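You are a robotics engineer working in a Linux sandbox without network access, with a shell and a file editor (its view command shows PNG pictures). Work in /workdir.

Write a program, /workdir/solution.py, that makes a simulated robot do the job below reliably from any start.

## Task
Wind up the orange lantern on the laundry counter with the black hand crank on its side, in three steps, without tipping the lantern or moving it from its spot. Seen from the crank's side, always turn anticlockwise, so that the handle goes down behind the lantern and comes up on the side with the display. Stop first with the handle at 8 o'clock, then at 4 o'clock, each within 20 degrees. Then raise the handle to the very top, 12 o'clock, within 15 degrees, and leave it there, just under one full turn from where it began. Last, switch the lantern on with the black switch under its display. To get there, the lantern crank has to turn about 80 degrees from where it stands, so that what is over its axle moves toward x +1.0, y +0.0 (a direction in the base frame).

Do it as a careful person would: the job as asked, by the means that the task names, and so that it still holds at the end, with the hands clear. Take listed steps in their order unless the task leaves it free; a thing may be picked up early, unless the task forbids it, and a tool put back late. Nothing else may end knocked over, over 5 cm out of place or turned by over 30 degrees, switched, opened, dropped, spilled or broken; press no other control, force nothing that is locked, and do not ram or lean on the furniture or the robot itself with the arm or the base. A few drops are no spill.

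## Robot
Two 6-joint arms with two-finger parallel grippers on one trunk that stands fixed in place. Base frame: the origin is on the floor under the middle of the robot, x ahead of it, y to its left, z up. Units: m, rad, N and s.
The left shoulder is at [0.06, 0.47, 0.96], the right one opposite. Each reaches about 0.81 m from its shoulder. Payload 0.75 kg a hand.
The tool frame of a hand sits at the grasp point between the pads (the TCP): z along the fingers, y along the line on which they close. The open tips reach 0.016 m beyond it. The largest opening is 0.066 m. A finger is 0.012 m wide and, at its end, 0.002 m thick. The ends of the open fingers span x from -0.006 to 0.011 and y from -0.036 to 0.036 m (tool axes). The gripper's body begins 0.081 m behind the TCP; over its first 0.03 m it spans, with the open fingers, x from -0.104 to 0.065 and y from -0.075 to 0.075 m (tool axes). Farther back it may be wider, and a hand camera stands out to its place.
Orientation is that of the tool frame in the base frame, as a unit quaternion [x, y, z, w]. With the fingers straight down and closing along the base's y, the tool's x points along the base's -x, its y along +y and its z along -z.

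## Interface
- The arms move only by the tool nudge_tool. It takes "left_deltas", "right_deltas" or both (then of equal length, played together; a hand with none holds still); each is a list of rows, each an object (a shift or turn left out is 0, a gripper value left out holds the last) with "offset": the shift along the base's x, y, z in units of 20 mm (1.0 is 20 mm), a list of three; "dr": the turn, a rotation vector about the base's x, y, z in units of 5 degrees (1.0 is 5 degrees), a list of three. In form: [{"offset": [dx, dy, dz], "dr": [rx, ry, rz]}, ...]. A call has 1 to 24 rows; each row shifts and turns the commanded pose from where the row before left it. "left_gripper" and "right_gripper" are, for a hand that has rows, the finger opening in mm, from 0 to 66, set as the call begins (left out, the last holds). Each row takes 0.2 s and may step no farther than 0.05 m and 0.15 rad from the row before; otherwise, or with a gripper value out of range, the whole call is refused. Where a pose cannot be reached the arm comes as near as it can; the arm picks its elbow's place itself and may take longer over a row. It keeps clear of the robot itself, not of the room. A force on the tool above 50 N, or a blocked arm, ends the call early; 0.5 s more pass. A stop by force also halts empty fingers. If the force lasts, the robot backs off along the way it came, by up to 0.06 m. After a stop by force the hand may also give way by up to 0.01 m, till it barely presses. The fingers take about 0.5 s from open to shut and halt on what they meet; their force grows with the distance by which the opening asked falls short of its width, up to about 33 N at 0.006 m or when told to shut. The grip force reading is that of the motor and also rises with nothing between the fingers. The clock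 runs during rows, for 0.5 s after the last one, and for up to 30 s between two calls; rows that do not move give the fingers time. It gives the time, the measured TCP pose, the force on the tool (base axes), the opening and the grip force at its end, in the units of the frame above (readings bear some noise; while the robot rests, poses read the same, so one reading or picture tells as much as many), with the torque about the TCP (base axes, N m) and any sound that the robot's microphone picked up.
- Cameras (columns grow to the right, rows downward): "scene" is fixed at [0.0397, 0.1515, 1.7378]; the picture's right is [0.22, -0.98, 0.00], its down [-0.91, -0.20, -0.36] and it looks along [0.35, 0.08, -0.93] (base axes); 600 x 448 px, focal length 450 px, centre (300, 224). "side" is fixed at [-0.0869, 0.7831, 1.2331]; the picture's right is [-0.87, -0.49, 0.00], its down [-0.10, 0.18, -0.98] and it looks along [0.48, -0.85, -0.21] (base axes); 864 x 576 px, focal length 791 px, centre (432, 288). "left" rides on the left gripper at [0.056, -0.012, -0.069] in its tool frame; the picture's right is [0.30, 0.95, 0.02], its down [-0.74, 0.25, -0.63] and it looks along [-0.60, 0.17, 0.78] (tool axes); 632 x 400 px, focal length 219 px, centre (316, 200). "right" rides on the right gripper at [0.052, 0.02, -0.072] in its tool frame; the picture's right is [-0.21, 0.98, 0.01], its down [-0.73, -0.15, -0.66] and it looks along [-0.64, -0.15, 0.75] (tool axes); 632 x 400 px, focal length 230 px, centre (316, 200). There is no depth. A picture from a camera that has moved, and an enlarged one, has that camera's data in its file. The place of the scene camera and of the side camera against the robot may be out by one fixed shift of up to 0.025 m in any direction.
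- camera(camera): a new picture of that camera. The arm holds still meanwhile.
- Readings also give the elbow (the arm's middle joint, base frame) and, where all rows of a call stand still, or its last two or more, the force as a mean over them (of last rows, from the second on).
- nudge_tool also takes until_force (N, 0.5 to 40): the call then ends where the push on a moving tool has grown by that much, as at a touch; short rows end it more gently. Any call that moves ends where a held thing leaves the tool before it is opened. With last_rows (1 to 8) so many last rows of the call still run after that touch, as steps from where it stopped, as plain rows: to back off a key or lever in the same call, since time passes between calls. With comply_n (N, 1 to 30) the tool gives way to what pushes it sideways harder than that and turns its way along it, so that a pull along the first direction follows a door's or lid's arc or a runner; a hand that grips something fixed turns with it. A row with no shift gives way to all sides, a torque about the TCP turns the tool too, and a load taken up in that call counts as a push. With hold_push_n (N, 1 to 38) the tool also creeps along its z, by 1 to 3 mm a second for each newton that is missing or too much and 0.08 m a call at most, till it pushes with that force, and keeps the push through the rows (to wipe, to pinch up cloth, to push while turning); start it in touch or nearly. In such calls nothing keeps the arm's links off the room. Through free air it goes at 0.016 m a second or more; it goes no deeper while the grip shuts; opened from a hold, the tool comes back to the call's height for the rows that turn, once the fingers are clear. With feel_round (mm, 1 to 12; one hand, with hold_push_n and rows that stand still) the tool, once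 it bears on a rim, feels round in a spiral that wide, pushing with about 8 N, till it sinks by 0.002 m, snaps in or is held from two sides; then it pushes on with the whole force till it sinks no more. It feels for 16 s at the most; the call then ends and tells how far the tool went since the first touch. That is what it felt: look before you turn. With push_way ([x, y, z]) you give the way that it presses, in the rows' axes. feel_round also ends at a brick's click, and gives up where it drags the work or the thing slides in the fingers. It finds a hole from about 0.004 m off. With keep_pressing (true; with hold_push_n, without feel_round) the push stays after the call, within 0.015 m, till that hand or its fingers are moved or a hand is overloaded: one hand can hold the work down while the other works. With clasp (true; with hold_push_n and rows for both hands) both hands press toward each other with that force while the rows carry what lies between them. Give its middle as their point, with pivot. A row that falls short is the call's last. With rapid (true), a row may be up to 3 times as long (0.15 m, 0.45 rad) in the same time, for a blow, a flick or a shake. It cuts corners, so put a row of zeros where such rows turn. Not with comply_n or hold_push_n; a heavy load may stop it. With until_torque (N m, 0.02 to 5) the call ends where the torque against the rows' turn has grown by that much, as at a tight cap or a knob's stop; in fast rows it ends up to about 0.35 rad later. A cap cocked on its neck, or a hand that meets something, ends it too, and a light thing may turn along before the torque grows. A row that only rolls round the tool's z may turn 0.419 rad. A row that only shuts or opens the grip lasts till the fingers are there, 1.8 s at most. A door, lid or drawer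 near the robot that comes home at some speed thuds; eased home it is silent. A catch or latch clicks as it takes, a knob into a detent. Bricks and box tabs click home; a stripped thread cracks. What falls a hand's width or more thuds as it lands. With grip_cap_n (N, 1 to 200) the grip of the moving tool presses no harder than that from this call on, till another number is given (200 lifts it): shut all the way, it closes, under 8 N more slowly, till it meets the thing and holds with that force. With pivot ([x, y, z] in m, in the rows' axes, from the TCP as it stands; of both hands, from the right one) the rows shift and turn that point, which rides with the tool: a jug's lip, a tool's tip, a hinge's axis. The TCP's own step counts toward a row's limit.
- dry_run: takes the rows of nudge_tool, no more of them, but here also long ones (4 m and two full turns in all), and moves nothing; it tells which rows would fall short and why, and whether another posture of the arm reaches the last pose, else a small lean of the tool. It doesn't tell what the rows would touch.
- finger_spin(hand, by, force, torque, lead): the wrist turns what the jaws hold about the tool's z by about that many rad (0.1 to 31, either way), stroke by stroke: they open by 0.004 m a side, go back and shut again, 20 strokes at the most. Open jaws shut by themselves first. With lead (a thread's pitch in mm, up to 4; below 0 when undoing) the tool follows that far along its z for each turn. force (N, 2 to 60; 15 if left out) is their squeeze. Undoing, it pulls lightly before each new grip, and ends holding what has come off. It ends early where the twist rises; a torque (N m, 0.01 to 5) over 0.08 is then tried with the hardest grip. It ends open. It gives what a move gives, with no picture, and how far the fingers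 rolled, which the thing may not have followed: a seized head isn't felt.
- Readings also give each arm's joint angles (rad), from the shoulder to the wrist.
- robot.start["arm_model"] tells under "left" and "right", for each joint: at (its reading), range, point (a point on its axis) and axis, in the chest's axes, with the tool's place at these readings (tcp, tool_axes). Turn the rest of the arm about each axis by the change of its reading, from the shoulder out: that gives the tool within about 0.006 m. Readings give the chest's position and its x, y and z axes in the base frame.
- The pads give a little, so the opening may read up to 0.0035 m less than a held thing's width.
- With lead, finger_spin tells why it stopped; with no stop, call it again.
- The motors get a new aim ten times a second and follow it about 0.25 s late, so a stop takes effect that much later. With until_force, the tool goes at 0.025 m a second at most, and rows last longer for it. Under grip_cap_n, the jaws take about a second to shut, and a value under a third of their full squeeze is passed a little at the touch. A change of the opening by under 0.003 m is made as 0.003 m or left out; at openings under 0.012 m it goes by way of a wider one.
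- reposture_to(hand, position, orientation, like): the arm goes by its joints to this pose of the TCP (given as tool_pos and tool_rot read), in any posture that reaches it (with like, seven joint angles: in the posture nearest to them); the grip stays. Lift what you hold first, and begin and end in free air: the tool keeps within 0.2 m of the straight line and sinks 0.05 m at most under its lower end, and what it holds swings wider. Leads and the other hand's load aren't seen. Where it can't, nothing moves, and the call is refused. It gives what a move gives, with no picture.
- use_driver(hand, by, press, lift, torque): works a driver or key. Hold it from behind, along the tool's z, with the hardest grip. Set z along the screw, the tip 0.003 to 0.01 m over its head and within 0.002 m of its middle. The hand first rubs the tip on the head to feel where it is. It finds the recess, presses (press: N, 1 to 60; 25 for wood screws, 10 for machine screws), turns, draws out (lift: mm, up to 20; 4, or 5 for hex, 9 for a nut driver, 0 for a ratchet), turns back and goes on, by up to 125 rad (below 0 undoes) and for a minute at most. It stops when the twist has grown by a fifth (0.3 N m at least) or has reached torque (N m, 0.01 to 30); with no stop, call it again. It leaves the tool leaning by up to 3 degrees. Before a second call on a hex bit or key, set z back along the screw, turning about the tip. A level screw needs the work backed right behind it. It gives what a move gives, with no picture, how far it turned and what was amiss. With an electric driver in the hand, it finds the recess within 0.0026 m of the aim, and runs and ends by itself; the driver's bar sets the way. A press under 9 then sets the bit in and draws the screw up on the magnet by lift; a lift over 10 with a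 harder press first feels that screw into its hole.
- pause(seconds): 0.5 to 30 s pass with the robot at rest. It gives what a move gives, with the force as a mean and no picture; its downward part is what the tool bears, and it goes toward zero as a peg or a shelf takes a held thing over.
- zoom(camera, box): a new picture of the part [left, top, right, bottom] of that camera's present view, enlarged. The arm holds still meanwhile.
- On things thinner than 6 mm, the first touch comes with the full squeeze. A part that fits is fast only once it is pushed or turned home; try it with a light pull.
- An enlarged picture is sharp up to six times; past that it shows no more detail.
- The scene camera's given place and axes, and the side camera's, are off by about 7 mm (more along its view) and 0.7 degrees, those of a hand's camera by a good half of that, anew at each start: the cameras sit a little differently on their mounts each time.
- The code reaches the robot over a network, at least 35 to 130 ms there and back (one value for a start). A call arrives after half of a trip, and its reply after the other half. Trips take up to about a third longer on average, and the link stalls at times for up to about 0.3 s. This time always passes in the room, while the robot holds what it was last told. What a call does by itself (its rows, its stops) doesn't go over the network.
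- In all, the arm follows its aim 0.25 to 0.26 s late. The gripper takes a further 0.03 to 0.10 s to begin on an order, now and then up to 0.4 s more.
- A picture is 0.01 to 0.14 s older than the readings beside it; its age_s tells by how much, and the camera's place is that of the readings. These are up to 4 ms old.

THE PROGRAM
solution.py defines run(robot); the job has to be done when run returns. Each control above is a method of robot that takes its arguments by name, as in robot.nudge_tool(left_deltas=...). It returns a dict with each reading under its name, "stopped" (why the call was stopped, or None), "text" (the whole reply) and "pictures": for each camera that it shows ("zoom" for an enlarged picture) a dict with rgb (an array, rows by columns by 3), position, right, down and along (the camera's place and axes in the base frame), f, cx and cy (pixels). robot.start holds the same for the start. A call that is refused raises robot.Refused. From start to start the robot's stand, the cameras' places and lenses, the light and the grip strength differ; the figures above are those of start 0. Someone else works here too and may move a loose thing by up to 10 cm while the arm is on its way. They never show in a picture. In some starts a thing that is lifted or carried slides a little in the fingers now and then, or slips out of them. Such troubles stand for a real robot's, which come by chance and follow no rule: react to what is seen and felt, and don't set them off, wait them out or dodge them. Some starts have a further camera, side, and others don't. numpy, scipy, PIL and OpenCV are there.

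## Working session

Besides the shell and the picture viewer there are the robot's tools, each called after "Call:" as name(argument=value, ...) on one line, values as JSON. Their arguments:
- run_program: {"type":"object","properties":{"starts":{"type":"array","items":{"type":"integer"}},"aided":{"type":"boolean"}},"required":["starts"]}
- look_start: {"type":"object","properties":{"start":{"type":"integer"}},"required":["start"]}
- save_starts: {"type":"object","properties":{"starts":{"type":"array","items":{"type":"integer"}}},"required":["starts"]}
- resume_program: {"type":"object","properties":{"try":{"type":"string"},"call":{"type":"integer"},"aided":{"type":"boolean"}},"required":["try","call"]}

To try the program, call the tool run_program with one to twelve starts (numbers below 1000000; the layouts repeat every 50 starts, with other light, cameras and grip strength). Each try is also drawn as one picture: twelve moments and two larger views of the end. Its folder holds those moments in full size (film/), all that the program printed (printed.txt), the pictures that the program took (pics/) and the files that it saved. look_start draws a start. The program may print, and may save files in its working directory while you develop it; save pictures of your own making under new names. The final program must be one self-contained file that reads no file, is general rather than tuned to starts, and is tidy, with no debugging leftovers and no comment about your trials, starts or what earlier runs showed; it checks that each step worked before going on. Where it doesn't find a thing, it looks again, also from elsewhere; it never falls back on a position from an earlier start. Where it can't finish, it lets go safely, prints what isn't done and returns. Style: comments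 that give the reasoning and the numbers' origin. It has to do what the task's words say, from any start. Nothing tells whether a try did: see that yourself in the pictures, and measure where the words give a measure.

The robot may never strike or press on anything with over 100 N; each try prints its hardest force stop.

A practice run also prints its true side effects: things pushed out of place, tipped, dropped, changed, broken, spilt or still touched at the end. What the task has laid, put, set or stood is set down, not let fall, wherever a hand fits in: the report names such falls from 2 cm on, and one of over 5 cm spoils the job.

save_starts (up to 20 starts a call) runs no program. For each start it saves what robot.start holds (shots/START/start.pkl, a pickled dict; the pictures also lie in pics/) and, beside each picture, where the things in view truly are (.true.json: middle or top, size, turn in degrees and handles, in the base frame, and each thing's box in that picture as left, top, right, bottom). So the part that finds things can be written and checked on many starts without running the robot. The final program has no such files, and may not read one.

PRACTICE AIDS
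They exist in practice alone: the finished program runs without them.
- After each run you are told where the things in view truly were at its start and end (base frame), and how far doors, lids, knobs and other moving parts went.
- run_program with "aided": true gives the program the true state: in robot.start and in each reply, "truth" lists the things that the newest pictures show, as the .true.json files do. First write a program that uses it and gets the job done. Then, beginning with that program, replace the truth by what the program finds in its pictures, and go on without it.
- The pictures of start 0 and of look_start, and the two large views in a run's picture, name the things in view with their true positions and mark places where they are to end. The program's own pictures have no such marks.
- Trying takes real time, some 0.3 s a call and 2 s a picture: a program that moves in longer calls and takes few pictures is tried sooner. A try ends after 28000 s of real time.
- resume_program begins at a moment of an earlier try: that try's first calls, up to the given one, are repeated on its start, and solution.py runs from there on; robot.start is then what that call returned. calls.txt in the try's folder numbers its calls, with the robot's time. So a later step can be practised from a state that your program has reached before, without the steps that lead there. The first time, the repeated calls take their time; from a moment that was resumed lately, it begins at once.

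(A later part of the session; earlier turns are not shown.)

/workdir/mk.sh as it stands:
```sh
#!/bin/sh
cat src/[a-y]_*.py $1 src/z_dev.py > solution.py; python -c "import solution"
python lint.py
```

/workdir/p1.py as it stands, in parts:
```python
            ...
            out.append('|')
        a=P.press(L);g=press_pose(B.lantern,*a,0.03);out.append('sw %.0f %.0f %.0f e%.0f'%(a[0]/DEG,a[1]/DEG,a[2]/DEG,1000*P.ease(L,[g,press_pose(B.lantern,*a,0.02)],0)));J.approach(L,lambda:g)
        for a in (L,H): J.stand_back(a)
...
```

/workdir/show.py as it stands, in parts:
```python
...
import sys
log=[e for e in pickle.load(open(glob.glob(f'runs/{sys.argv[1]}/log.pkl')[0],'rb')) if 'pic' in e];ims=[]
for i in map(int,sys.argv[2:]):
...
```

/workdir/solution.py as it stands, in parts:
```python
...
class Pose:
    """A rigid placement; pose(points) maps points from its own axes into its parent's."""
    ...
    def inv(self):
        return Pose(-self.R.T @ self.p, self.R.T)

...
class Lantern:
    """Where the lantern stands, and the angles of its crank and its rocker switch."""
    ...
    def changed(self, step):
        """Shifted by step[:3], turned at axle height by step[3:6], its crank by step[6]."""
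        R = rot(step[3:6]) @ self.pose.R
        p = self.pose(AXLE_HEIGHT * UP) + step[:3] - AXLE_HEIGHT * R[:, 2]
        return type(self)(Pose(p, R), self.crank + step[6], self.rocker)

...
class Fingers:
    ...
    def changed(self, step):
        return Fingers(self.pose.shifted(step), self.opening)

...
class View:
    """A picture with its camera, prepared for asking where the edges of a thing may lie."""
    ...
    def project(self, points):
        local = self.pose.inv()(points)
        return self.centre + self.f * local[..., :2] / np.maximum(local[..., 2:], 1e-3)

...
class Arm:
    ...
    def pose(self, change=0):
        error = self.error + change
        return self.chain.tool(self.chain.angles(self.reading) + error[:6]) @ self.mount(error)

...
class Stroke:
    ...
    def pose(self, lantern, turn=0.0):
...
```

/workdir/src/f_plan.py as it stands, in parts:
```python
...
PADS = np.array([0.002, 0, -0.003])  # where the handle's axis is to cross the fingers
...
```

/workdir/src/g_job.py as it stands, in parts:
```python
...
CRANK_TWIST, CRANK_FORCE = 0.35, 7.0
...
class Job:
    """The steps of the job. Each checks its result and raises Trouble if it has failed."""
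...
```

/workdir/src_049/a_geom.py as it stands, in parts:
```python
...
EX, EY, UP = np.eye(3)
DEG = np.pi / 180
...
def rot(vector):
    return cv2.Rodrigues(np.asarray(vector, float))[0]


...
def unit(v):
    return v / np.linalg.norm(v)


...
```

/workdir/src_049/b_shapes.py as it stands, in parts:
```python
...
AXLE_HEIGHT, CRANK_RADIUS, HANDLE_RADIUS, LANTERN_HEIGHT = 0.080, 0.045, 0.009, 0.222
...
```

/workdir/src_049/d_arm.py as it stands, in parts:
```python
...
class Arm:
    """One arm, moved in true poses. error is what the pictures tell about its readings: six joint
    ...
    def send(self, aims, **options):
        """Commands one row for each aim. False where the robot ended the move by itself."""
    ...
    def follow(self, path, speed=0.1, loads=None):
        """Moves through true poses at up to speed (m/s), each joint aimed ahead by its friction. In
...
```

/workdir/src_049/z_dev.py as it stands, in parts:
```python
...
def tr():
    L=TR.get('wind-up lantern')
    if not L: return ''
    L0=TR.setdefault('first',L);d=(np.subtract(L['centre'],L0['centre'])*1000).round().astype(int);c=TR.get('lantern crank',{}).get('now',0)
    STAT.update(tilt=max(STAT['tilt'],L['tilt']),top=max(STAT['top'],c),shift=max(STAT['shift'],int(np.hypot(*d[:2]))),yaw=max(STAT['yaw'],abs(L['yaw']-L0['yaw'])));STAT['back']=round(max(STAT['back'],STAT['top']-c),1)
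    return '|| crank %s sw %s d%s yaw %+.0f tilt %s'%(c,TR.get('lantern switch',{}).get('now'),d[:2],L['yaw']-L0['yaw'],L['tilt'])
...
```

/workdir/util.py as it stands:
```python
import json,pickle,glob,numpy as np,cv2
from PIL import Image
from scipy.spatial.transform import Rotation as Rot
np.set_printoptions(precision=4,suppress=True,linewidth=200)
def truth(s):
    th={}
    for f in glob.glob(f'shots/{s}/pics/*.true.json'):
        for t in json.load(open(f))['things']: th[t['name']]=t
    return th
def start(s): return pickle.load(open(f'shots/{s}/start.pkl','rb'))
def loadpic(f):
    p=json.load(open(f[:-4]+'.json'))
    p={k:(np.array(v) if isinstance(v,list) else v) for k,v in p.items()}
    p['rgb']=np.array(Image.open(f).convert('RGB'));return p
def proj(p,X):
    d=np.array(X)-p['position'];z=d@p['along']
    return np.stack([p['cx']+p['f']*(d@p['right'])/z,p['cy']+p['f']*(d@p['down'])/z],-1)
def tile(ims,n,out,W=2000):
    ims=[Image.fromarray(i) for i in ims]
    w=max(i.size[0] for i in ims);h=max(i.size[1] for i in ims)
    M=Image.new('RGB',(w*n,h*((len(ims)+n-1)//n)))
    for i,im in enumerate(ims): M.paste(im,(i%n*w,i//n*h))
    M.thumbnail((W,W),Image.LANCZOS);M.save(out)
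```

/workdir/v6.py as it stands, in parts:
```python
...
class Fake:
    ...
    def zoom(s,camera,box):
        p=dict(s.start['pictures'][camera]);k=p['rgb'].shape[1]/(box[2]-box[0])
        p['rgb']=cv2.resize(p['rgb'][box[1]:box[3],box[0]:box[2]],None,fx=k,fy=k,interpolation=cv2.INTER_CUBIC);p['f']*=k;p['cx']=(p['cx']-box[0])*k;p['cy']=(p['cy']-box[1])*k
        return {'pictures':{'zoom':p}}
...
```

Call:
run_program(starts=[1072,1372,1213,102,15,13], aided=true)

```text
start 1072: the program ran to its end; ended at 301 s after 199 calls; force stops 0; side effects: none; picture: runs/053_start1072/film.png
truly, at the start (base frame, m): lantern crank middle [0.455, 0.067, 0.994], turned to 40.0 degrees (shut 0.0, open 360.0); lantern switch middle [0.446, -0.026, 0.932], turned to -10.0 degrees (shut -10.0, open 10.0); wind-up lantern middle [0.482, 0.008, 0.999], turned -46.0 degrees; canvas shoe middle [0.426, -0.328, 0.925], turned -7.0 degrees; hand towel middle [0.569, 0.488, 0.949], its own corners [[0.396, 0.477, 0.831], [0.718, 0.467, 0.821], [0.731, 0.482, 0.853], [0.417, 0.522, 0.833]], 12% lying open; shoe dryer button middle [0.525, -0.373, 0.908], slid to -0.0 (shut 0.0, open 0.003)
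truly, at the end (base frame, m): lantern crank middle [0.435, 0.05, 1.002], turned to 355.5 degrees (shut 0.0, open 360.0); lantern switch middle [0.445, -0.026, 0.933], turned to 10.0 degrees (shut -10.0, open 10.0); wind-up lantern middle [0.48, 0.009, 0.999], turned -45.0 degrees; canvas shoe middle [0.426, -0.328, 0.925], turned -7.0 degrees; shoe dryer button middle [0.525, -0.373, 0.908], slid to -0.0 (shut 0.0, open 0.003); shoe dryer middle [0.699, -0.274, 0.958], turned -94.0 degrees
truly, parts that move: lantern crank turns from 0 (shut) to 360 (open) degrees: 40 at the start, 40 to 355.5 on the way, 355.5 at the end; lantern switch turns from -10 (shut) to 10 (open) degrees: -10 at the start, -10 to 10 on the way, 10 at the end; shoe dryer button slides from 0 (shut) to 3 (open) mm: -0 at the start, -0 to -0 on the way, -0 at the end; sewing drawer slides from 0 (shut) to 390 (open) mm: 0 at the start, 0 to 0 on the way, 0 at the end
The handle rests +1 degrees from 8 o'clock.
The handle rests +0 degrees from 4 o'clock.
The handle rests -3 degrees from 12 o'clock.
The switch has clicked over.
{'tilt': 0, 'back': 1.1, 'top': 355.5, 'shift': 3, 'yaw': 1.0, 't': 300.7} || crank 355.5 sw 10.0 d[-2  1] yaw +1 tilt 0 [] ['pressed 12 [-56.5  -1.3  56.9]']

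start 1372: the program ran to its end; ended at 282 s after 194 calls; force stops 0; side effects: none; picture: runs/053_start1372/film.png
truly, at the start (base frame, m): lantern crank middle [0.455, 0.067, 0.994], turned to 40.0 degrees (shut 0.0, open 360.0); lantern switch middle [0.446, -0.026, 0.932], turned to -10.0 degrees (shut -10.0, open 10.0); wind-up lantern middle [0.482, 0.008, 0.999], turned -46.0 degrees; canvas shoe middle [0.426, -0.328, 0.925], turned -7.0 degrees; hand towel middle [0.569, 0.488, 0.949], its own corners [[0.396, 0.477, 0.831], [0.718, 0.467, 0.821], [0.731, 0.482, 0.853], [0.417, 0.522, 0.833]], 12% lying open; shoe dryer button middle [0.525, -0.373, 0.908], slid to -0.0 (shut 0.0, open 0.003); guest towel middle [0.718, 0.739, 0.958], its own corners [[0.566, 0.736, 0.847], [0.84, 0.73, 0.848], [0.86, 0.738, 0.858], [0.584, 0.756, 0.856]], 11% lying open
truly, at the end (base frame, m): lantern crank middle [0.439, 0.052, 1.002], turned to 358.3 degrees (shut 0.0, open 360.0); lantern switch middle [0.446, -0.026, 0.933], turned to 10.0 degrees (shut -10.0, open 10.0); wind-up lantern middle [0.481, 0.008, 0.999], turned -46.0 degrees; canvas shoe middle [0.426, -0.328, 0.925], turned -7.0 degrees; shoe dryer button middle [0.525, -0.373, 0.908], slid to -0.0 (shut 0.0, open 0.003)
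truly, parts that move: lantern crank turns from 0 (shut) to 360 (open) degrees: 40 at the start, 40 to 358.3 on the way, 358.3 at the end; lantern switch turns from -10 (shut) to 10 (open) degrees: -10 at the start, -10 to 10 on the way, 10 at the end; shoe dryer button slides from 0 (shut) to 3 (open) mm: -0 at the start, -0 to -0 on the way, -0 at the end; sewing drawer slides from 0 (shut) to 390 (open) mm: 0 at the start, 0 to 0 on the way, 0 at the end
The handle rests -0 degrees from 8 o'clock.
The handle rests +0 degrees from 4 o'clock.
The handle rests -2 degrees from 12 o'clock.
The switch has clicked over.
{'tilt': 0, 'back': 0.6, 'top': 358.3, 'shift': 1, 'yaw': 0, 't': 282.2} || crank 358.3 sw 10.0 d[-1  0] yaw +0 tilt 0 [] ['pressed 3 [-55.6   0.6  55.6] ']

start 1213: the program ran to its end; ended at 465 s after 323 calls; force stops 0; side effects: none; picture: runs/053_start1213/film.png
truly, at the start (base frame, m): lantern crank middle [0.546, -0.074, 0.987], turned to 40.0 degrees (shut 0.0, open 360.0); lantern switch middle [0.454, -0.057, 0.925], turned to -10.0 degrees (shut -10.0, open 10.0); wind-up lantern middle [0.485, -0.095, 0.991], turned -141.0 degrees; canvas shoe middle [0.421, -0.443, 0.917], turned -8.0 degrees; shoe dryer button middle [0.519, -0.49, 0.9], slid to -0.0 (shut 0.0, open 0.003); hand towel middle [0.583, 0.37, 0.942], its own corners [[0.41, 0.362, 0.824], [0.732, 0.345, 0.814], [0.746, 0.36, 0.846], [0.433, 0.407, 0.825]], 12% lying open
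truly, at the end (base frame, m): lantern crank middle [0.517, -0.054, 0.994], turned to 355.0 degrees (shut 0.0, open 360.0); lantern switch middle [0.441, -0.058, 0.926], turned to 10.0 degrees (shut -10.0, open 10.0); wind-up lantern middle [0.473, -0.095, 0.991], turned -140.0 degrees; canvas shoe middle [0.421, -0.443, 0.917], turned -8.0 degrees; shoe dryer button middle [0.519, -0.49, 0.9], slid to -0.0 (shut 0.0, open 0.003); tea towel middle [0.711, 0.274, 1.194], its own corners [[0.567, 0.284, 1.091], [0.838, 0.246, 1.1], [0.85, 0.275, 1.093], [0.58, 0.302, 1.102]], 12% lying open
truly, parts that move: lantern crank turns from 0 (shut) to 360 (open) degrees: 40 at the start, 40 to 355 on the way, 355 at the end; lantern switch turns from -10 (shut) to 10 (open) degrees: -10 at the start, -10 to 10 on the way, 10 at the end; shoe dryer button slides from 0 (shut) to 3 (open) mm: -0 at the start, -0 to -0 on the way, -0 at the end; sewing drawer slides from 0 (shut) to 390 (open) mm: 0 at the start, 0 to 0 on the way, 0 at the end
The handle rests -1 degrees from 8 o'clock.
The handle rests -0 degrees from 4 o'clock.
The handle rests -5 degrees from 12 o'clock.
The switch has clicked over.
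{'tilt': 0, 'back': 0.3, 'top': 355.0, 'shift': 12, 'yaw': 17.0, 't': 464.8} || crank 355.0 sw 10.0 d[-12   0] yaw +1 tilt 0 [] ['pressed 3 [-54.1   1.4  54.9] ']

start 102: the program ran to its end; ended at 295 s after 213 calls; force stops 0; side effects: none; picture: runs/053_start102/film.png
truly, at the start (base frame, m): lantern crank middle [0.412, 0.158, 0.981], turned to 40.0 degrees (shut 0.0, open 360.0); lantern switch middle [0.418, 0.064, 0.919], turned to -10.0 degrees (shut -10.0, open 10.0); wind-up lantern middle [0.447, 0.104, 0.986], turned -37.0 degrees; canvas shoe middle [0.469, -0.239, 0.912], turned 3.0 degrees; hand towel middle [0.466, 0.59, 0.936], its own corners [[0.298, 0.548, 0.818], [0.617, 0.595, 0.808], [0.627, 0.612, 0.84], [0.311, 0.596, 0.82]], 12% lying open; shoe dryer button middle [0.575, -0.266, 0.895], slid to -0.0 (shut 0.0, open 0.003); tea towel middle [0.61, 0.521, 1.188], its own corners [[0.467, 0.502, 1.085], [0.741, 0.519, 1.094], [0.746, 0.55, 1.087], [0.476, 0.523, 1.096]], 12% lying open
truly, at the end (base frame, m): lantern crank middle [0.393, 0.131, 0.989], turned to 353.9 degrees (shut 0.0, open 360.0); lantern switch middle [0.419, 0.059, 0.92], turned to 10.0 degrees (shut -10.0, open 10.0); wind-up lantern middle [0.446, 0.1, 0.986], turned -34.0 degrees; canvas shoe middle [0.469, -0.239, 0.912], turned 3.0 degrees; tea towel middle [0.61, 0.521, 1.188], its own corners [[0.467, 0.502, 1.085], [0.741, 0.519, 1.094], [0.746, 0.55, 1.087], [0.476, 0.523, 1.096]], 12% lying open
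truly, parts that move: lantern crank turns from 0 (shut) to 360 (open) degrees: 40 at the start, 40 to 353.9 on the way, 353.9 at the end; lantern switch turns from -10 (shut) to 10 (open) degrees: -10 at the start, -10 to 10 on the way, 10 at the end; shoe dryer button slides from 0 (shut) to 3 (open) mm: -0 at the start, -0 to -0 on the way, -0 at the end; sewing drawer slides from 0 (shut) to 390 (open) mm: 0 at the start, 0 to 0 on the way, 0 at the end
The handle rests -3 degrees from 8 o'clock.
The handle rests -2 degrees from 4 o'clock.
The handle rests -6 degrees from 12 o'clock.
The switch has clicked over.
{'tilt': 0, 'back': 1.1, 'top': 353.9, 'shift': 4, 'yaw': 3.0, 't': 294.5} || crank 353.9 sw 10.0 d[-1 -4] yaw +3 tilt 0 [] ['pressed 3 [-56.7   0.3  53.8] ']

start 15: the program ran to its end; ended at 232 s after 150 calls; force stops 0; side effects: none; picture: runs/053_start15/film.png
truly, at the start (base frame, m): lantern crank middle [0.418, 0.173, 0.988], turned to 40.0 degrees (shut 0.0, open 360.0); lantern switch middle [0.342, 0.119, 0.927], turned to -10.0 degrees (shut -10.0, open 10.0); left loafer middle [0.389, -0.583, 0.919], turned 3.0 degrees; hand towel middle [0.459, 0.59, 0.944], its own corners [[0.286, 0.571, 0.826], [0.609, 0.576, 0.815], [0.621, 0.592, 0.847], [0.306, 0.617, 0.827]], 12% lying open; tea towel middle [0.593, 0.504, 1.196], its own corners [[0.449, 0.503, 1.093], [0.722, 0.485, 1.102], [0.731, 0.515, 1.095], [0.46, 0.523, 1.104]], 12% lying open; shoe dryer button middle [0.456, -0.272, 0.902], slid to -0.0 (shut 0.0, open 0.003); canvas shoe middle [0.355, -0.232, 0.919], turned -4.0 degrees; right loafer middle [0.679, -0.496, 0.919], turned -89.0 degrees; shoe polisher switch middle [0.592, -0.717,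 0.992], turned to -10.0 degrees (shut -10.0, open 10.0); wind-up lantern middle [0.391, 0.115, 0.993], turned -95.0 degrees; bead scoop middle [0.354, -0.831, 0.903], turned 174.0 degrees; shoe polisher middle [0.655, -0.816, 0.992], turned -91.0 degrees; shoe dryer middle [0.626, -0.165, 0.952], turned -91.0 degrees
truly, at the end (base frame, m): lantern crank middle [0.395, 0.175, 0.996], turned to 359.1 degrees (shut 0.0, open 360.0); lantern switch middle [0.341, 0.118, 0.927], turned to 10.0 degrees (shut -10.0, open 10.0); wind-up lantern middle [0.39, 0.114, 0.993], turned -95.0 degrees; canvas shoe middle [0.355, -0.232, 0.919], turned -4.0 degrees; shoe dryer button middle [0.456, -0.272, 0.902], slid to -0.0 (shut 0.0, open 0.003); tea towel middle [0.593, 0.504, 1.196], its own corners [[0.449, 0.503, 1.093], [0.722, 0.485, 1.102], [0.731, 0.515, 1.095], [0.46, 0.523, 1.104]], 12% lying open; hand towel middle [0.459, 0.59, 0.944], its own corners [[0.286, 0.571, 0.826], [0.609, 0.576, 0.815], [0.621, 0.592, 0.847], [0.306, 0.617, 0.827]], 12% lying open; shoe dryer middle [0.626, -0.165, 0.952], turned -91.0 degrees
truly, parts that move: lantern crank turns from 0 (shut) to 360 (open) degrees: 40 at the start, 40 to 359.1 on the way, 359.1 at the end; lantern switch turns from -10 (shut) to 10 (open) degrees: -10 at the start, -10 to 10 on the way, 10 at the end; shoe dryer button slides from 0 (shut) to 3 (open) mm: -0 at the start, -0 to -0 on the way, -0 at the end; shoe polisher switch turns from -10 (shut) to 10 (open) degrees: -10 at the start, -10 to -10 on the way, -10 at the end; sewing drawer slides from 0 (shut) to 390 (open) mm: 0 at the start, 0 to 0 on the way, 0 at the end
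The handle rests +3 degrees from 8 o'clock.
The handle rests -0 degrees from 4 o'clock.
The handle rests +1 degrees from 12 o'clock.
The switch has clicked over.
{'tilt': 0, 'back': 0.9, 'top': 359.1, 'shift': 1, 'yaw': 0, 't': 232.1} || crank 359.1 sw 10.0 d[-1 -1] yaw +0 tilt 0 [] ['pressed 3 [-54.3   0.2  55.4] ']

start 13: the program ran to its end; ended at 387 s after 263 calls; force stops 0; side effects: none; picture: runs/053_start13/film.png
truly, at the start (base frame, m): lantern crank middle [0.546, -0.074, 0.987], turned to 40.0 degrees (shut 0.0, open 360.0); lantern switch middle [0.454, -0.057, 0.925], turned to -10.0 degrees (shut -10.0, open 10.0); wind-up lantern middle [0.485, -0.095, 0.991], turned -141.0 degrees; canvas shoe middle [0.421, -0.443, 0.917], turned -8.0 degrees; shoe dryer button middle [0.519, -0.49, 0.9], slid to -0.0 (shut 0.0, open 0.003); hand towel middle [0.583, 0.37, 0.942], its own corners [[0.41, 0.362, 0.824], [0.732, 0.345, 0.814], [0.746, 0.36, 0.846], [0.433, 0.407, 0.825]], 12% lying open
truly, at the end (base frame, m): lantern crank middle [0.524, -0.055, 0.995], turned to 356.5 degrees (shut 0.0, open 360.0); lantern switch middle [0.447, -0.061, 0.926], turned to 10.0 degrees (shut -10.0, open 10.0); wind-up lantern middle [0.481, -0.097, 0.991], turned -138.0 degrees; canvas shoe middle [0.421, -0.443, 0.917], turned -8.0 degrees; shoe dryer button middle [0.519, -0.49, 0.9], slid to -0.0 (shut 0.0, open 0.003); tea towel middle [0.711, 0.274, 1.194], its own corners [[0.567, 0.284, 1.091], [0.838, 0.246, 1.1], [0.85, 0.275, 1.093], [0.58, 0.302, 1.102]], 12% lying open; hand towel middle [0.583, 0.37, 0.942], its own corners [[0.41, 0.362, 0.824], [0.732, 0.345, 0.814], [0.746, 0.36, 0.846], [0.433, 0.407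, 0.825]], 12% lying open
truly, parts that move: lantern crank turns from 0 (shut) to 360 (open) degrees: 40 at the start, 40 to 356.6 on the way, 356.5 at the end; lantern switch turns from -10 (shut) to 10 (open) degrees: -10 at the start, -10 to 10 on the way, 10 at the end; shoe dryer button slides from 0 (shut) to 3 (open) mm: -0 at the start, -0 to -0 on the way, -0 at the end; sewing drawer slides from 0 (shut) to 390 (open) mm: 0 at the start, 0 to 0 on the way, 0 at the end
The handle rests +5 degrees from 8 o'clock.
The handle rests +0 degrees from 4 o'clock.
The handle rests -3 degrees from 12 o'clock.
The switch has clicked over.
{'tilt': 0, 'back': 1.0, 'top': 356.6, 'shift': 5, 'yaw': 18.0, 't': 386.8} || crank 356.5 sw 10.0 d[-4 -2] yaw +3 tilt 0 [] ['pressed 9 [-51.4  -1.2  57.4] ']
```

```bash
cd /workdir && cat g2.py | head -30; python g2.py 053_start1213 053_start13 053_start1072 053_start1372 053_start15 2>&1 | tail -20; grep -E "^(# (turned|held|stop|TROUBLE|LOOK|slid)|STROKE)" runs/053_start1213/trace.txt | cut -c1-120
```

```text
from util import *
from solution import *
import sys
np.set_printoptions(precision=3,suppress=True,linewidth=200)
for run in sys.argv[1:]:
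    log=pickle.load(open(f'runs/{run}/log.pkl','rb'))
    s=start(0)
    class R: start=s
    a=Arm(R,'left')
    pics=[e for e in log if 'pic' in e];T=pics[0]['truth']['wind-up lantern']
    g=pics[1]['guess'];seen=Lantern(Pose(g[0],g[1]),0).changed(pics[1]['step']).pose.p
    f=sorted(glob.glob(f'runs/{run}/pics/*scene.png'))[0]
    c=counter_corner(View(loadpic(f)),seen)
    g=pics[8]['guess'];c2=c.shifted(g[0]-seen)
    print(run,'corner',c2.p,'head %.1f'%(rotvec(c.R)[2]/DEG),'lantern belief-true',g[0]-T['centre']+[0,0,.111])
    P=Planner(None,c2);out=[]
    for e in log:
        if e.get('hand')=='left':
            a.reply=e['o'];r=P.elbow_room(a,a.read())
            if r<0.012 or 'leant' in e['o']['text']: out.append('%.0f:%.0f%s'%(e['o']['time_s'],r*1000,'L'*('leant' in e['o']['text'])))
    print(*out)
053_start1213 corner [0.373 0.019 0.881] head -5.0 lantern belief-true [0.005 0.003 0.001]
50:10 96:9 120:11 128:11 130:11 132:10 145:11 147:11 148:11 152:4 155:4 157:2 159:2 161:2 162:2 168:2 170:11 173:11 175:9 177:6 179:6 181:6 185:11 186:10 189:11 191:11 193:9 195:8 196:8 276:11 278:10 280:10 281:10 287:10 360:11 362:8 366:11 368:10 369:10 376:10 378:11 380:11 382:8 385:11 387:11 389:11 395:10 398:11 400:8 403:11 406:11 407:11 415:7
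053_start13 corner [0.38  0.016 0.881] head -4.0 lantern belief-true [0.009 0.003 0.001]
81:11 103:11 130:9 133:9 135:10 137:9 138:9 144:9 145:9 148:9 150:10 152:9 154:9 156:9 200:10 202:9 204:9 205:9 289:11
053_start1072 corner [0.362 0.128 0.884] head -3.5 lantern belief-true [ 0.001  0.    -0.004]

053_start1372 corner [0.365 0.127 0.89 ] head -4.0 lantern belief-true [ 0.001 -0.002  0.002]

053_start15 corner [0.276 0.224 0.886] head -1.0 lantern belief-true [0.005 0.003 0.004]
57:12 95:11 97:10 99:10 101:10 116:10 118:8 120:10 161:7 163:8 183:10
# held 23.0 0.008 [ 3.1  3.8 33.2] gap 0.0613703086491774
# turned 4.137695604218461 || crank 40.0 sw -10.0 d[-2 -2] yaw +4 tilt 0
# turned 9.320694644857493 || crank 40.0 sw -10.0 d[-3 -3] yaw +9 tilt 0
# turned 15.044116616475407 || crank 40.0 sw -10.0 d[-4 -5] yaw +15 tilt 0
STROKE 58/106:19 e7 False
# slid [ 0.8 -4.7] 14.7
STROKE 62/98:15 e5 True
# slid [ 1.2 -4.9] 14.9
STROKE 58/94:11 e0 True
# slid [ 1.6 -4.5] 15.7
STROKE 58/70:11 e4 False
# slid [ 1.3 -5.7] 14.4
STROKE 58/70:12 e2 True
# slid [ 0.4 -5.3] 15.2
STROKE 50/70:12 e1 True
# slid [ 0.1 -5.3] 15.4
# stop 119.24589760576643 || crank 118.0 sw -10.0 d[-3 -5] yaw +15 tilt 0
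STROKE 54/66:15 e0 True
# slid [-1.1 -5.2] 15.5
STROKE 54/66:18 e1 True
# slid [-1.7 -4.9] 16.2
STROKE 58/62:24 e3 True
# slid [-2.5 -4.8] 16.5
STROKE 58/58:24 e3 True
# slid [-5.4 -4.8] 18.2
# held 23.0 0.008 [-3.2 -0.7 29.1] gap 0.0610080668631383
STROKE 66/58:31 e2 True
# slid [-5.2 -4.9] 18.2
STROKE 54/54:31 e2 True
# slid [-5.4 -4.7] 18.3
# stop 239.7428337552819 || crank 239.5 sw -10.0 d[-8  1] yaw +17 tilt 0
STROKE 62/54:23 e12 True
# slid [-6.1 -4.9] 18.3
STROKE 62/54:24 e11 True
# slid [-6.8 -4.9] 18.4
STROKE 58/54:24 e8 True
# slid [-7.5 -4.7] 18.5
STROKE 54/58:24 e5 True
# slid [-7.5 -4.8] 18.3
STROKE 54/46:13 e5 True
# slid [-6.9 -4.8] 18.5
STROKE 54/50:16 e6 True
# slid [-6.7 -4.8] 18.5
# stop 355.3857273566792 || crank 355.0 sw -10.0 d[-9  1] yaw +17 tilt 0
# turned 9.704695741018261 || crank 355.0 sw 10.0 d[-11   0] yaw +9 tilt 0
# turned 2.1903871193445723 || crank 355.0 sw 10.0 d[-12   0] yaw +1 tilt 0
```

View /workdir/runs/053_start1072/film.png

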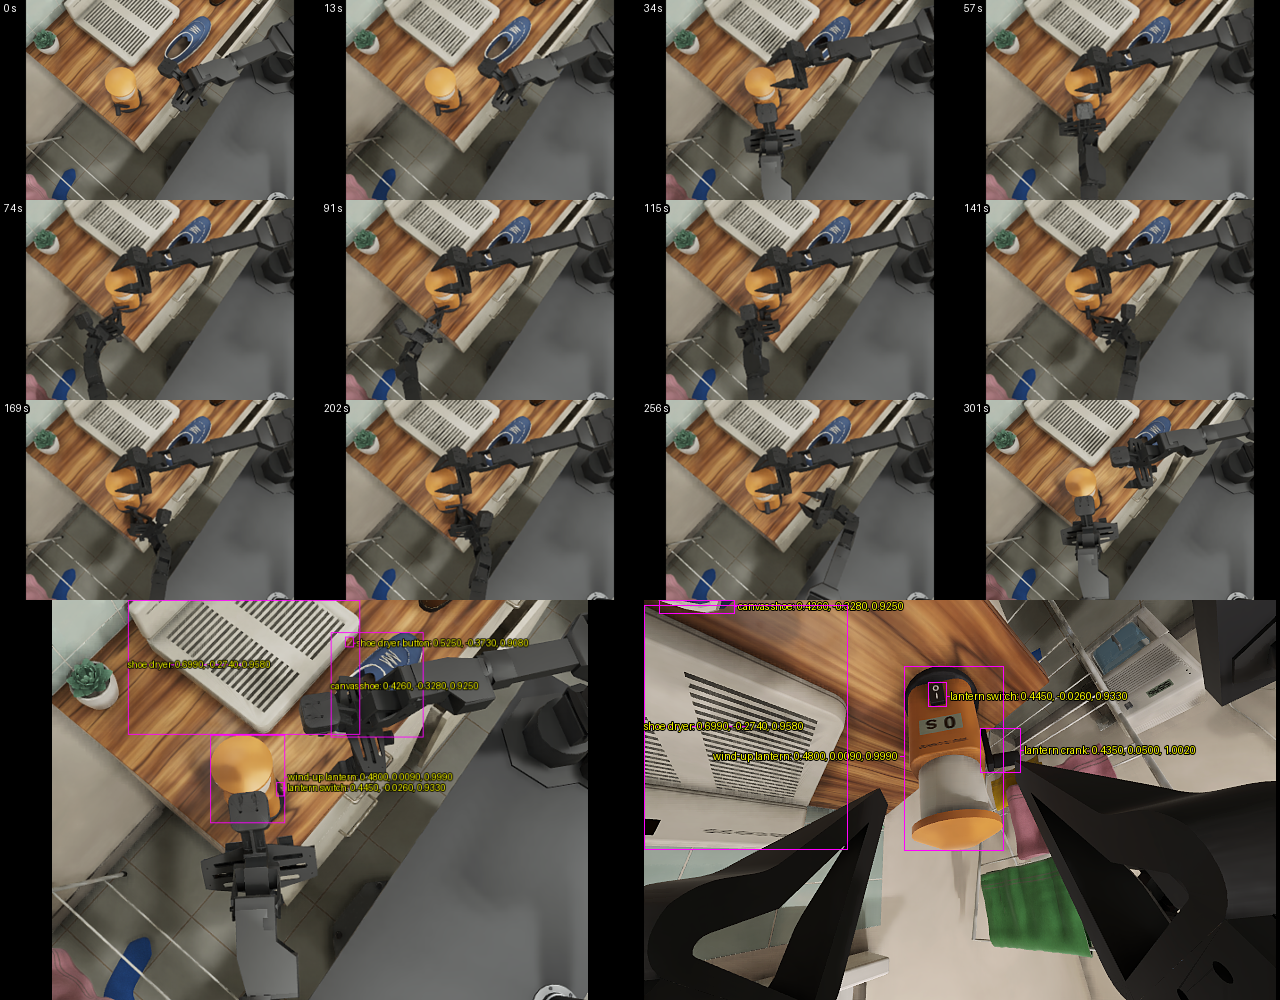

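```bash
cd /workdir && cat > g5.py <<'E'
from solution import *
import pickle,sys
from PIL import Image
log=pickle.load(open(f'runs/{sys.argv[1]}/log.pkl','rb'))
tiles=[]
for e in log:
    if 'pic' not in e or len(e['step'])<7: continue
    g=e['guess'];L=Lantern(Pose(g[0],g[1]),g[2]).changed(e['step'])
    v=View(e['pic']);v.pose=Pose(*e['cam'])
    c=L.pose.inv()(v.pose.p)-[-0.045,0,0.09]
    if -c[0]/np.linalg.norm(c)<0.35 or np.linalg.norm(c)>0.4: continue
    ys,zs=np.linspace(0.035,-0.035,110),np.linspace(0.135,0.025,170)
    Y,Z=np.meshgrid(ys,zs);P=np.dstack([np.full_like(Y,-0.046),Y,Z])
    t=cv2.remap(np.asarray(e['pic']['rgb']).astype(np.uint8),v.project(L.pose(P)).astype(np.float32),None,cv2.INTER_CUBIC)
    cv2.putText(t,'%.0f %.0f'%(e['truth']['lantern crank']['now'],e['truth']['lantern switch']['now']),(2,12),0,0.45,(255,255,255));tiles.append(t)
idx=np.unique(np.r_[np.linspace(0,len(tiles)-1,17).astype(int),len(tiles)-2,len(tiles)-3,len(tiles)-4]);T=[tiles[i] for i in idx]
T+=[T[0]*0]*(-len(T)%10)
Image.fromarray(np.vstack([np.hstack(T[i:i+10]) for i in range(0,len(T),10)])).save('pics/disp.png')
E
python g5.py 053_start1072
```

```text
(no output)
```

View /workdir/pics/disp.png

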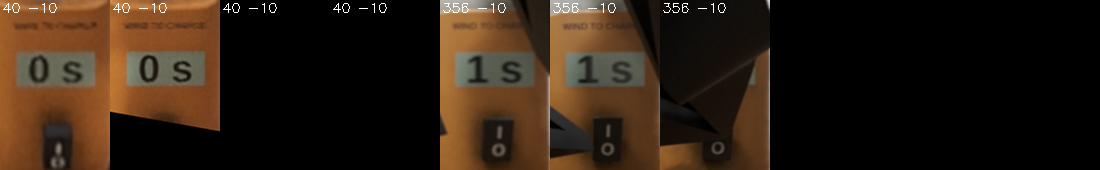

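```bash
cd /workdir && cat > g5.py <<'E'
from solution import *
import pickle,sys,glob
from PIL import Image
T=[]
for d in sorted(sum([glob.glob('runs/'+p) for p in sys.argv[1:]],[])):
    log=pickle.load(open(d+'/log.pkl','rb'))
    best={};now=0
    for e in log:
        if 'o' in e: now=e['o']['time_s']
        if 'pic' not in e or len(e['step'])<7 or 'lantern crank' not in e['truth']: continue
        g=e['guess'];L=Lantern(Pose(g[0],g[1]),g[2]).changed(e['step'])
        cam=Pose(*e['cam']);c=L.pose.inv()(cam.p)-[-0.045,0,0.09];face=-c[0]/np.linalg.norm(c)
        cr,sw=e['truth']['lantern crank']['now'],e['truth']['lantern switch']['now']
        if face<0.12 or np.linalg.norm(c)>0.4 or cr<45: continue
        v=View(e['pic']);v.pose=cam
        u=v.project(L.pose([-0.046,0,0.09]))
        if (u<5).any() or (u>v.size-5).any(): continue
        ys,zs=np.linspace(0.035,-0.035,110),np.linspace(0.125,0.07,86)
        Y,Z=np.meshgrid(ys,zs);P=np.dstack([np.full_like(Y,-0.046),Y,Z])
        t=cv2.remap(np.asarray(e['pic']['rgb']).astype(np.uint8),v.project(L.pose(P)).astype(np.float32),None,cv2.INTER_CUBIC)
        q=t[40:70,20:90,1].mean()*face**.3
        t[:26]=0;cv2.putText(t,'%s t%.0f'%(d.split('start')[1],now),(2,11),0,0.4,(255,255,255));cv2.putText(t,'c%.0f s%.0f'%(cr,sw),(2,23),0,0.4,(255,255,255))
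        key=(round(cr/40),sw>0,now if sw>0 else 0)
        if q>best.get(key,(25,))[0]: best[key]=q,t
    T+=[best[k][1] for k in sorted(best)]
T+=[T[0]*0]*(-len(T)%11)
Image.fromarray(np.vstack([np.hstack(T[i:i+11]) for i in range(0,len(T),11)])).save('pics/disp.png')
E
python g5.py '053*' '043*' '051*'
```

```text
(no output)
```

View /workdir/pics/disp.png

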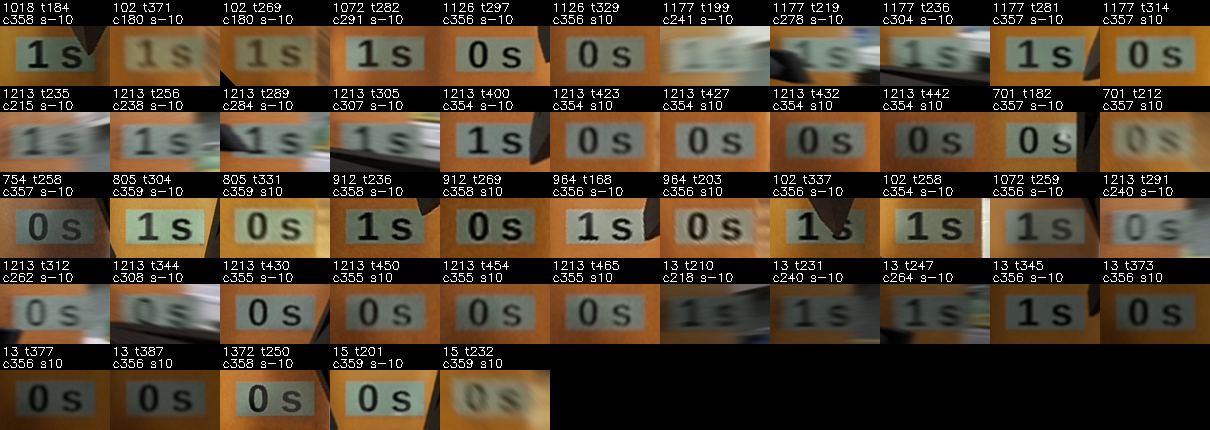

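```bash
cd /workdir && cat > ofast.py <<'E'

from PIL import Image as _I
_N=[0];_T=[]
def _disp(s,label):
    row=[]
    for cam in ('scene','side'):
        if cam not in s.robot.start['pictures']: continue
        v=View(s.robot.start['pictures'][cam]);c=v.project(s.lantern.pose([-0.02,0,0.11]));h=v.size/12
        c=np.clip(c,h,v.size-h)
        z=s.robot.zoom(camera=cam,box=[int(x) for x in np.r_[c-h,c+h]])
        im=cv2.resize(np.asarray(z['pictures']['zoom']['rgb']).astype(np.uint8),(300,220),interpolation=cv2.INTER_AREA)
        cv2.putText(im,label,(2,12),0,0.45,(255,255,0));row.append(im)
    _T.append(np.vstack(row));T=_T+[_T[0]*0]*(-len(_T)%5)
    _I.fromarray(np.vstack([np.hstack(T[i:i+5]) for i in range(0,len(T),5)])).save('disp.png')
def _roll(s,span,globe):
    arm,lantern=s.worker,s.lantern
    axle,axis,start=lantern.pose(AXLE_HEIGHT*UP),lantern.pose.R[:,1],arm.pose()
    grip=start(PADS)-axle;spoke=unit(grip-grip@axis*axis);ways=np.column_stack([np.cross(axis,spoke),spoke,axis])
    rate=RATES[min(_N[0],len(RATES)-1)];_N[0]+=1
    def at(a,k=1):
        R,sw=rot((1.05*a)*axis)@start.R,rot(a*axis);return Pose(axle+sw@grip-R@PADS,R),k*np.r_[sw@ways@(s.effort*EX),CRANK_TWIST*axis]
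    arm.follow([at(0)[0]]*2,0.05,[at(0)[1]]*2)
    n=int(np.ceil(span/(min(rate/5,7)*DEG)));P=[at(a) for a in np.linspace(0,span,n+1)]
    k=max(1,round(rate/35))
    if k>1: arm.send=lambda aims:Arm.send(arm,aims[::-1][::k][::-1],rapid=True)
    t0=arm.reply['time_s'];arm.follow([p for p,_ in P],0.2,[l for _,l in P])
    if k>1: del arm.send
    turned=np.arctan2(*(arm.pose()(PADS)-axle)@ways[:,:2])
    print('rate',rate,'span %.0f turned %.0f dt %.1f'%(span/DEG,turned/DEG,arm.reply['time_s']-t0),tr())
    _disp(s,'%d/s %.0f'%(rate,turned/DEG));return turned
Job.roll=_roll
RATES=[35,70,70,105,105]
_press=Job.press
def _p(s,*a):
    _disp(s,'before');_press(s,*a);_disp(s,'pressed %.0f'%s.worker.reply['time_s'])
Job.press=_p
_un=Job.undone
def _u(s): _disp(s,'end %.0f'%s.holder.reply['time_s']);return _un(s)
Job.undone=_u
E
./mk.sh ofast.py >/dev/null
```

```text
(no output)
```

Call:
run_program(starts=[15], aided=true)

```text
start 15: the program ran to its end; ended at 176 s after 103 calls; force stops 0; side effects: none; picture: runs/054_start15/film.png
truly, at the start (base frame, m): lantern crank middle [0.418, 0.173, 0.988], turned to 40.0 degrees (shut 0.0, open 360.0); lantern switch middle [0.342, 0.119, 0.927], turned to -10.0 degrees (shut -10.0, open 10.0); left loafer middle [0.389, -0.583, 0.919], turned 3.0 degrees; hand towel middle [0.459, 0.59, 0.944], its own corners [[0.286, 0.571, 0.826], [0.609, 0.576, 0.815], [0.621, 0.592, 0.847], [0.306, 0.617, 0.827]], 12% lying open; tea towel middle [0.593, 0.504, 1.196], its own corners [[0.449, 0.503, 1.093], [0.722, 0.485, 1.102], [0.731, 0.515, 1.095], [0.46, 0.523, 1.104]], 12% lying open; shoe dryer button middle [0.456, -0.272, 0.902], slid to -0.0 (shut 0.0, open 0.003); canvas shoe middle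 [0.355, -0.232, 0.919], turned -4.0 degrees; right loafer middle [0.679, -0.496, 0.919], turned -89.0 degrees; shoe polisher switch middle [0.592, -0.717, 0.992], turned to -10.0 degrees (shut -10.0, open 10.0); wind-up lantern middle [0.391, 0.115, 0.993], turned -95.0 degrees; bead scoop middle [0.354, -0.831, 0.903], turned 174.0 degrees; shoe polisher middle [0.655, -0.816, 0.992], turned -91.0 degrees; shoe dryer middle [0.626, -0.165, 0.952], turned -91.0 degrees
truly, at the end (base frame, m): lantern crank middle [0.398, 0.175, 0.996], turned to 364.2 degrees (shut 0.0, open 360.0); lantern switch middle [0.342, 0.118, 0.927], turned to 10.0 degrees (shut -10.0, open 10.0); wind-up lantern middle [0.391, 0.114, 0.993], turned -95.0 degrees; canvas shoe middle [0.355, -0.232, 0.919], turned -4.0 degrees; shoe dryer button middle [0.456, -0.272, 0.902], slid to -0.0 (shut 0.0, open 0.003); tea towel middle [0.593, 0.504, 1.196], its own corners [[0.449, 0.503, 1.093], [0.722, 0.485, 1.102], [0.731, 0.515, 1.095], [0.46, 0.523, 1.104]], 12% lying open; hand towel middle [0.459, 0.59, 0.944], its own corners [[0.286, 0.571, 0.826], [0.609, 0.576, 0.815], [0.621, 0.592, 0.847], [0.306, 0.617, 0.827]], 12% lying open; shoe dryer middle [0.626, -0.165, 0.952], turned -91.0 degrees
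truly, parts that move: lantern crank turns from 0 (shut) to 360 (open) degrees: 40 at the start, 39.5 to 364.2 on the way, 364.2 at the end; lantern switch turns from -10 (shut) to 10 (open) degrees: -10 at the start, -10 to 10 on the way, 10 at the end; shoe dryer button slides from 0 (shut) to 3 (open) mm: -0 at the start, -0 to -0 on the way, -0 at the end; shoe polisher switch turns from -10 (shut) to 10 (open) degrees: -10 at the start, -10 to -10 on the way, -10 at the end; sewing drawer slides from 0 (shut) to 390 (open) mm: 0 at the start, 0 to 0 on the way, 0 at the end
rate 35 span 80 turned 91 dt 3.1 || crank 131.2 sw -10.0 d[0 0] yaw +0 tilt 0
The handle rests +12 degrees from 8 o'clock.
rate 70 span 54 turned 59 dt 1.7 || crank 189.4 sw -10.0 d[-1  0] yaw +0 tilt 0
rate 70 span 50 turned 53 dt 1.7 || crank 240.9 sw -10.0 d[-1  0] yaw +0 tilt 0
The handle rests +1 degrees from 4 o'clock.
rate 105 span 115 turned 124 dt 1.9 || crank 363.3 sw -10.0 d[ 0 -1] yaw +0 tilt 0
The handle rests +6 degrees from 12 o'clock.
The switch has clicked over.
{'tilt': 0, 'back': 2.2, 'top': 364.2, 'shift': 1, 'yaw': 0, 't': 174.6} || crank 364.2 sw 10.0 d[ 0 -1] yaw +0 tilt 0 [] ['pressed 3 [-54.3   0.5  55.3] ']
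```

```bash
cd /workdir && ls runs/054_start15
```

```text
calls.txt
disp.png
film
film.png
log.pkl
pics
printed.txt
solution.py
trace.txt
```

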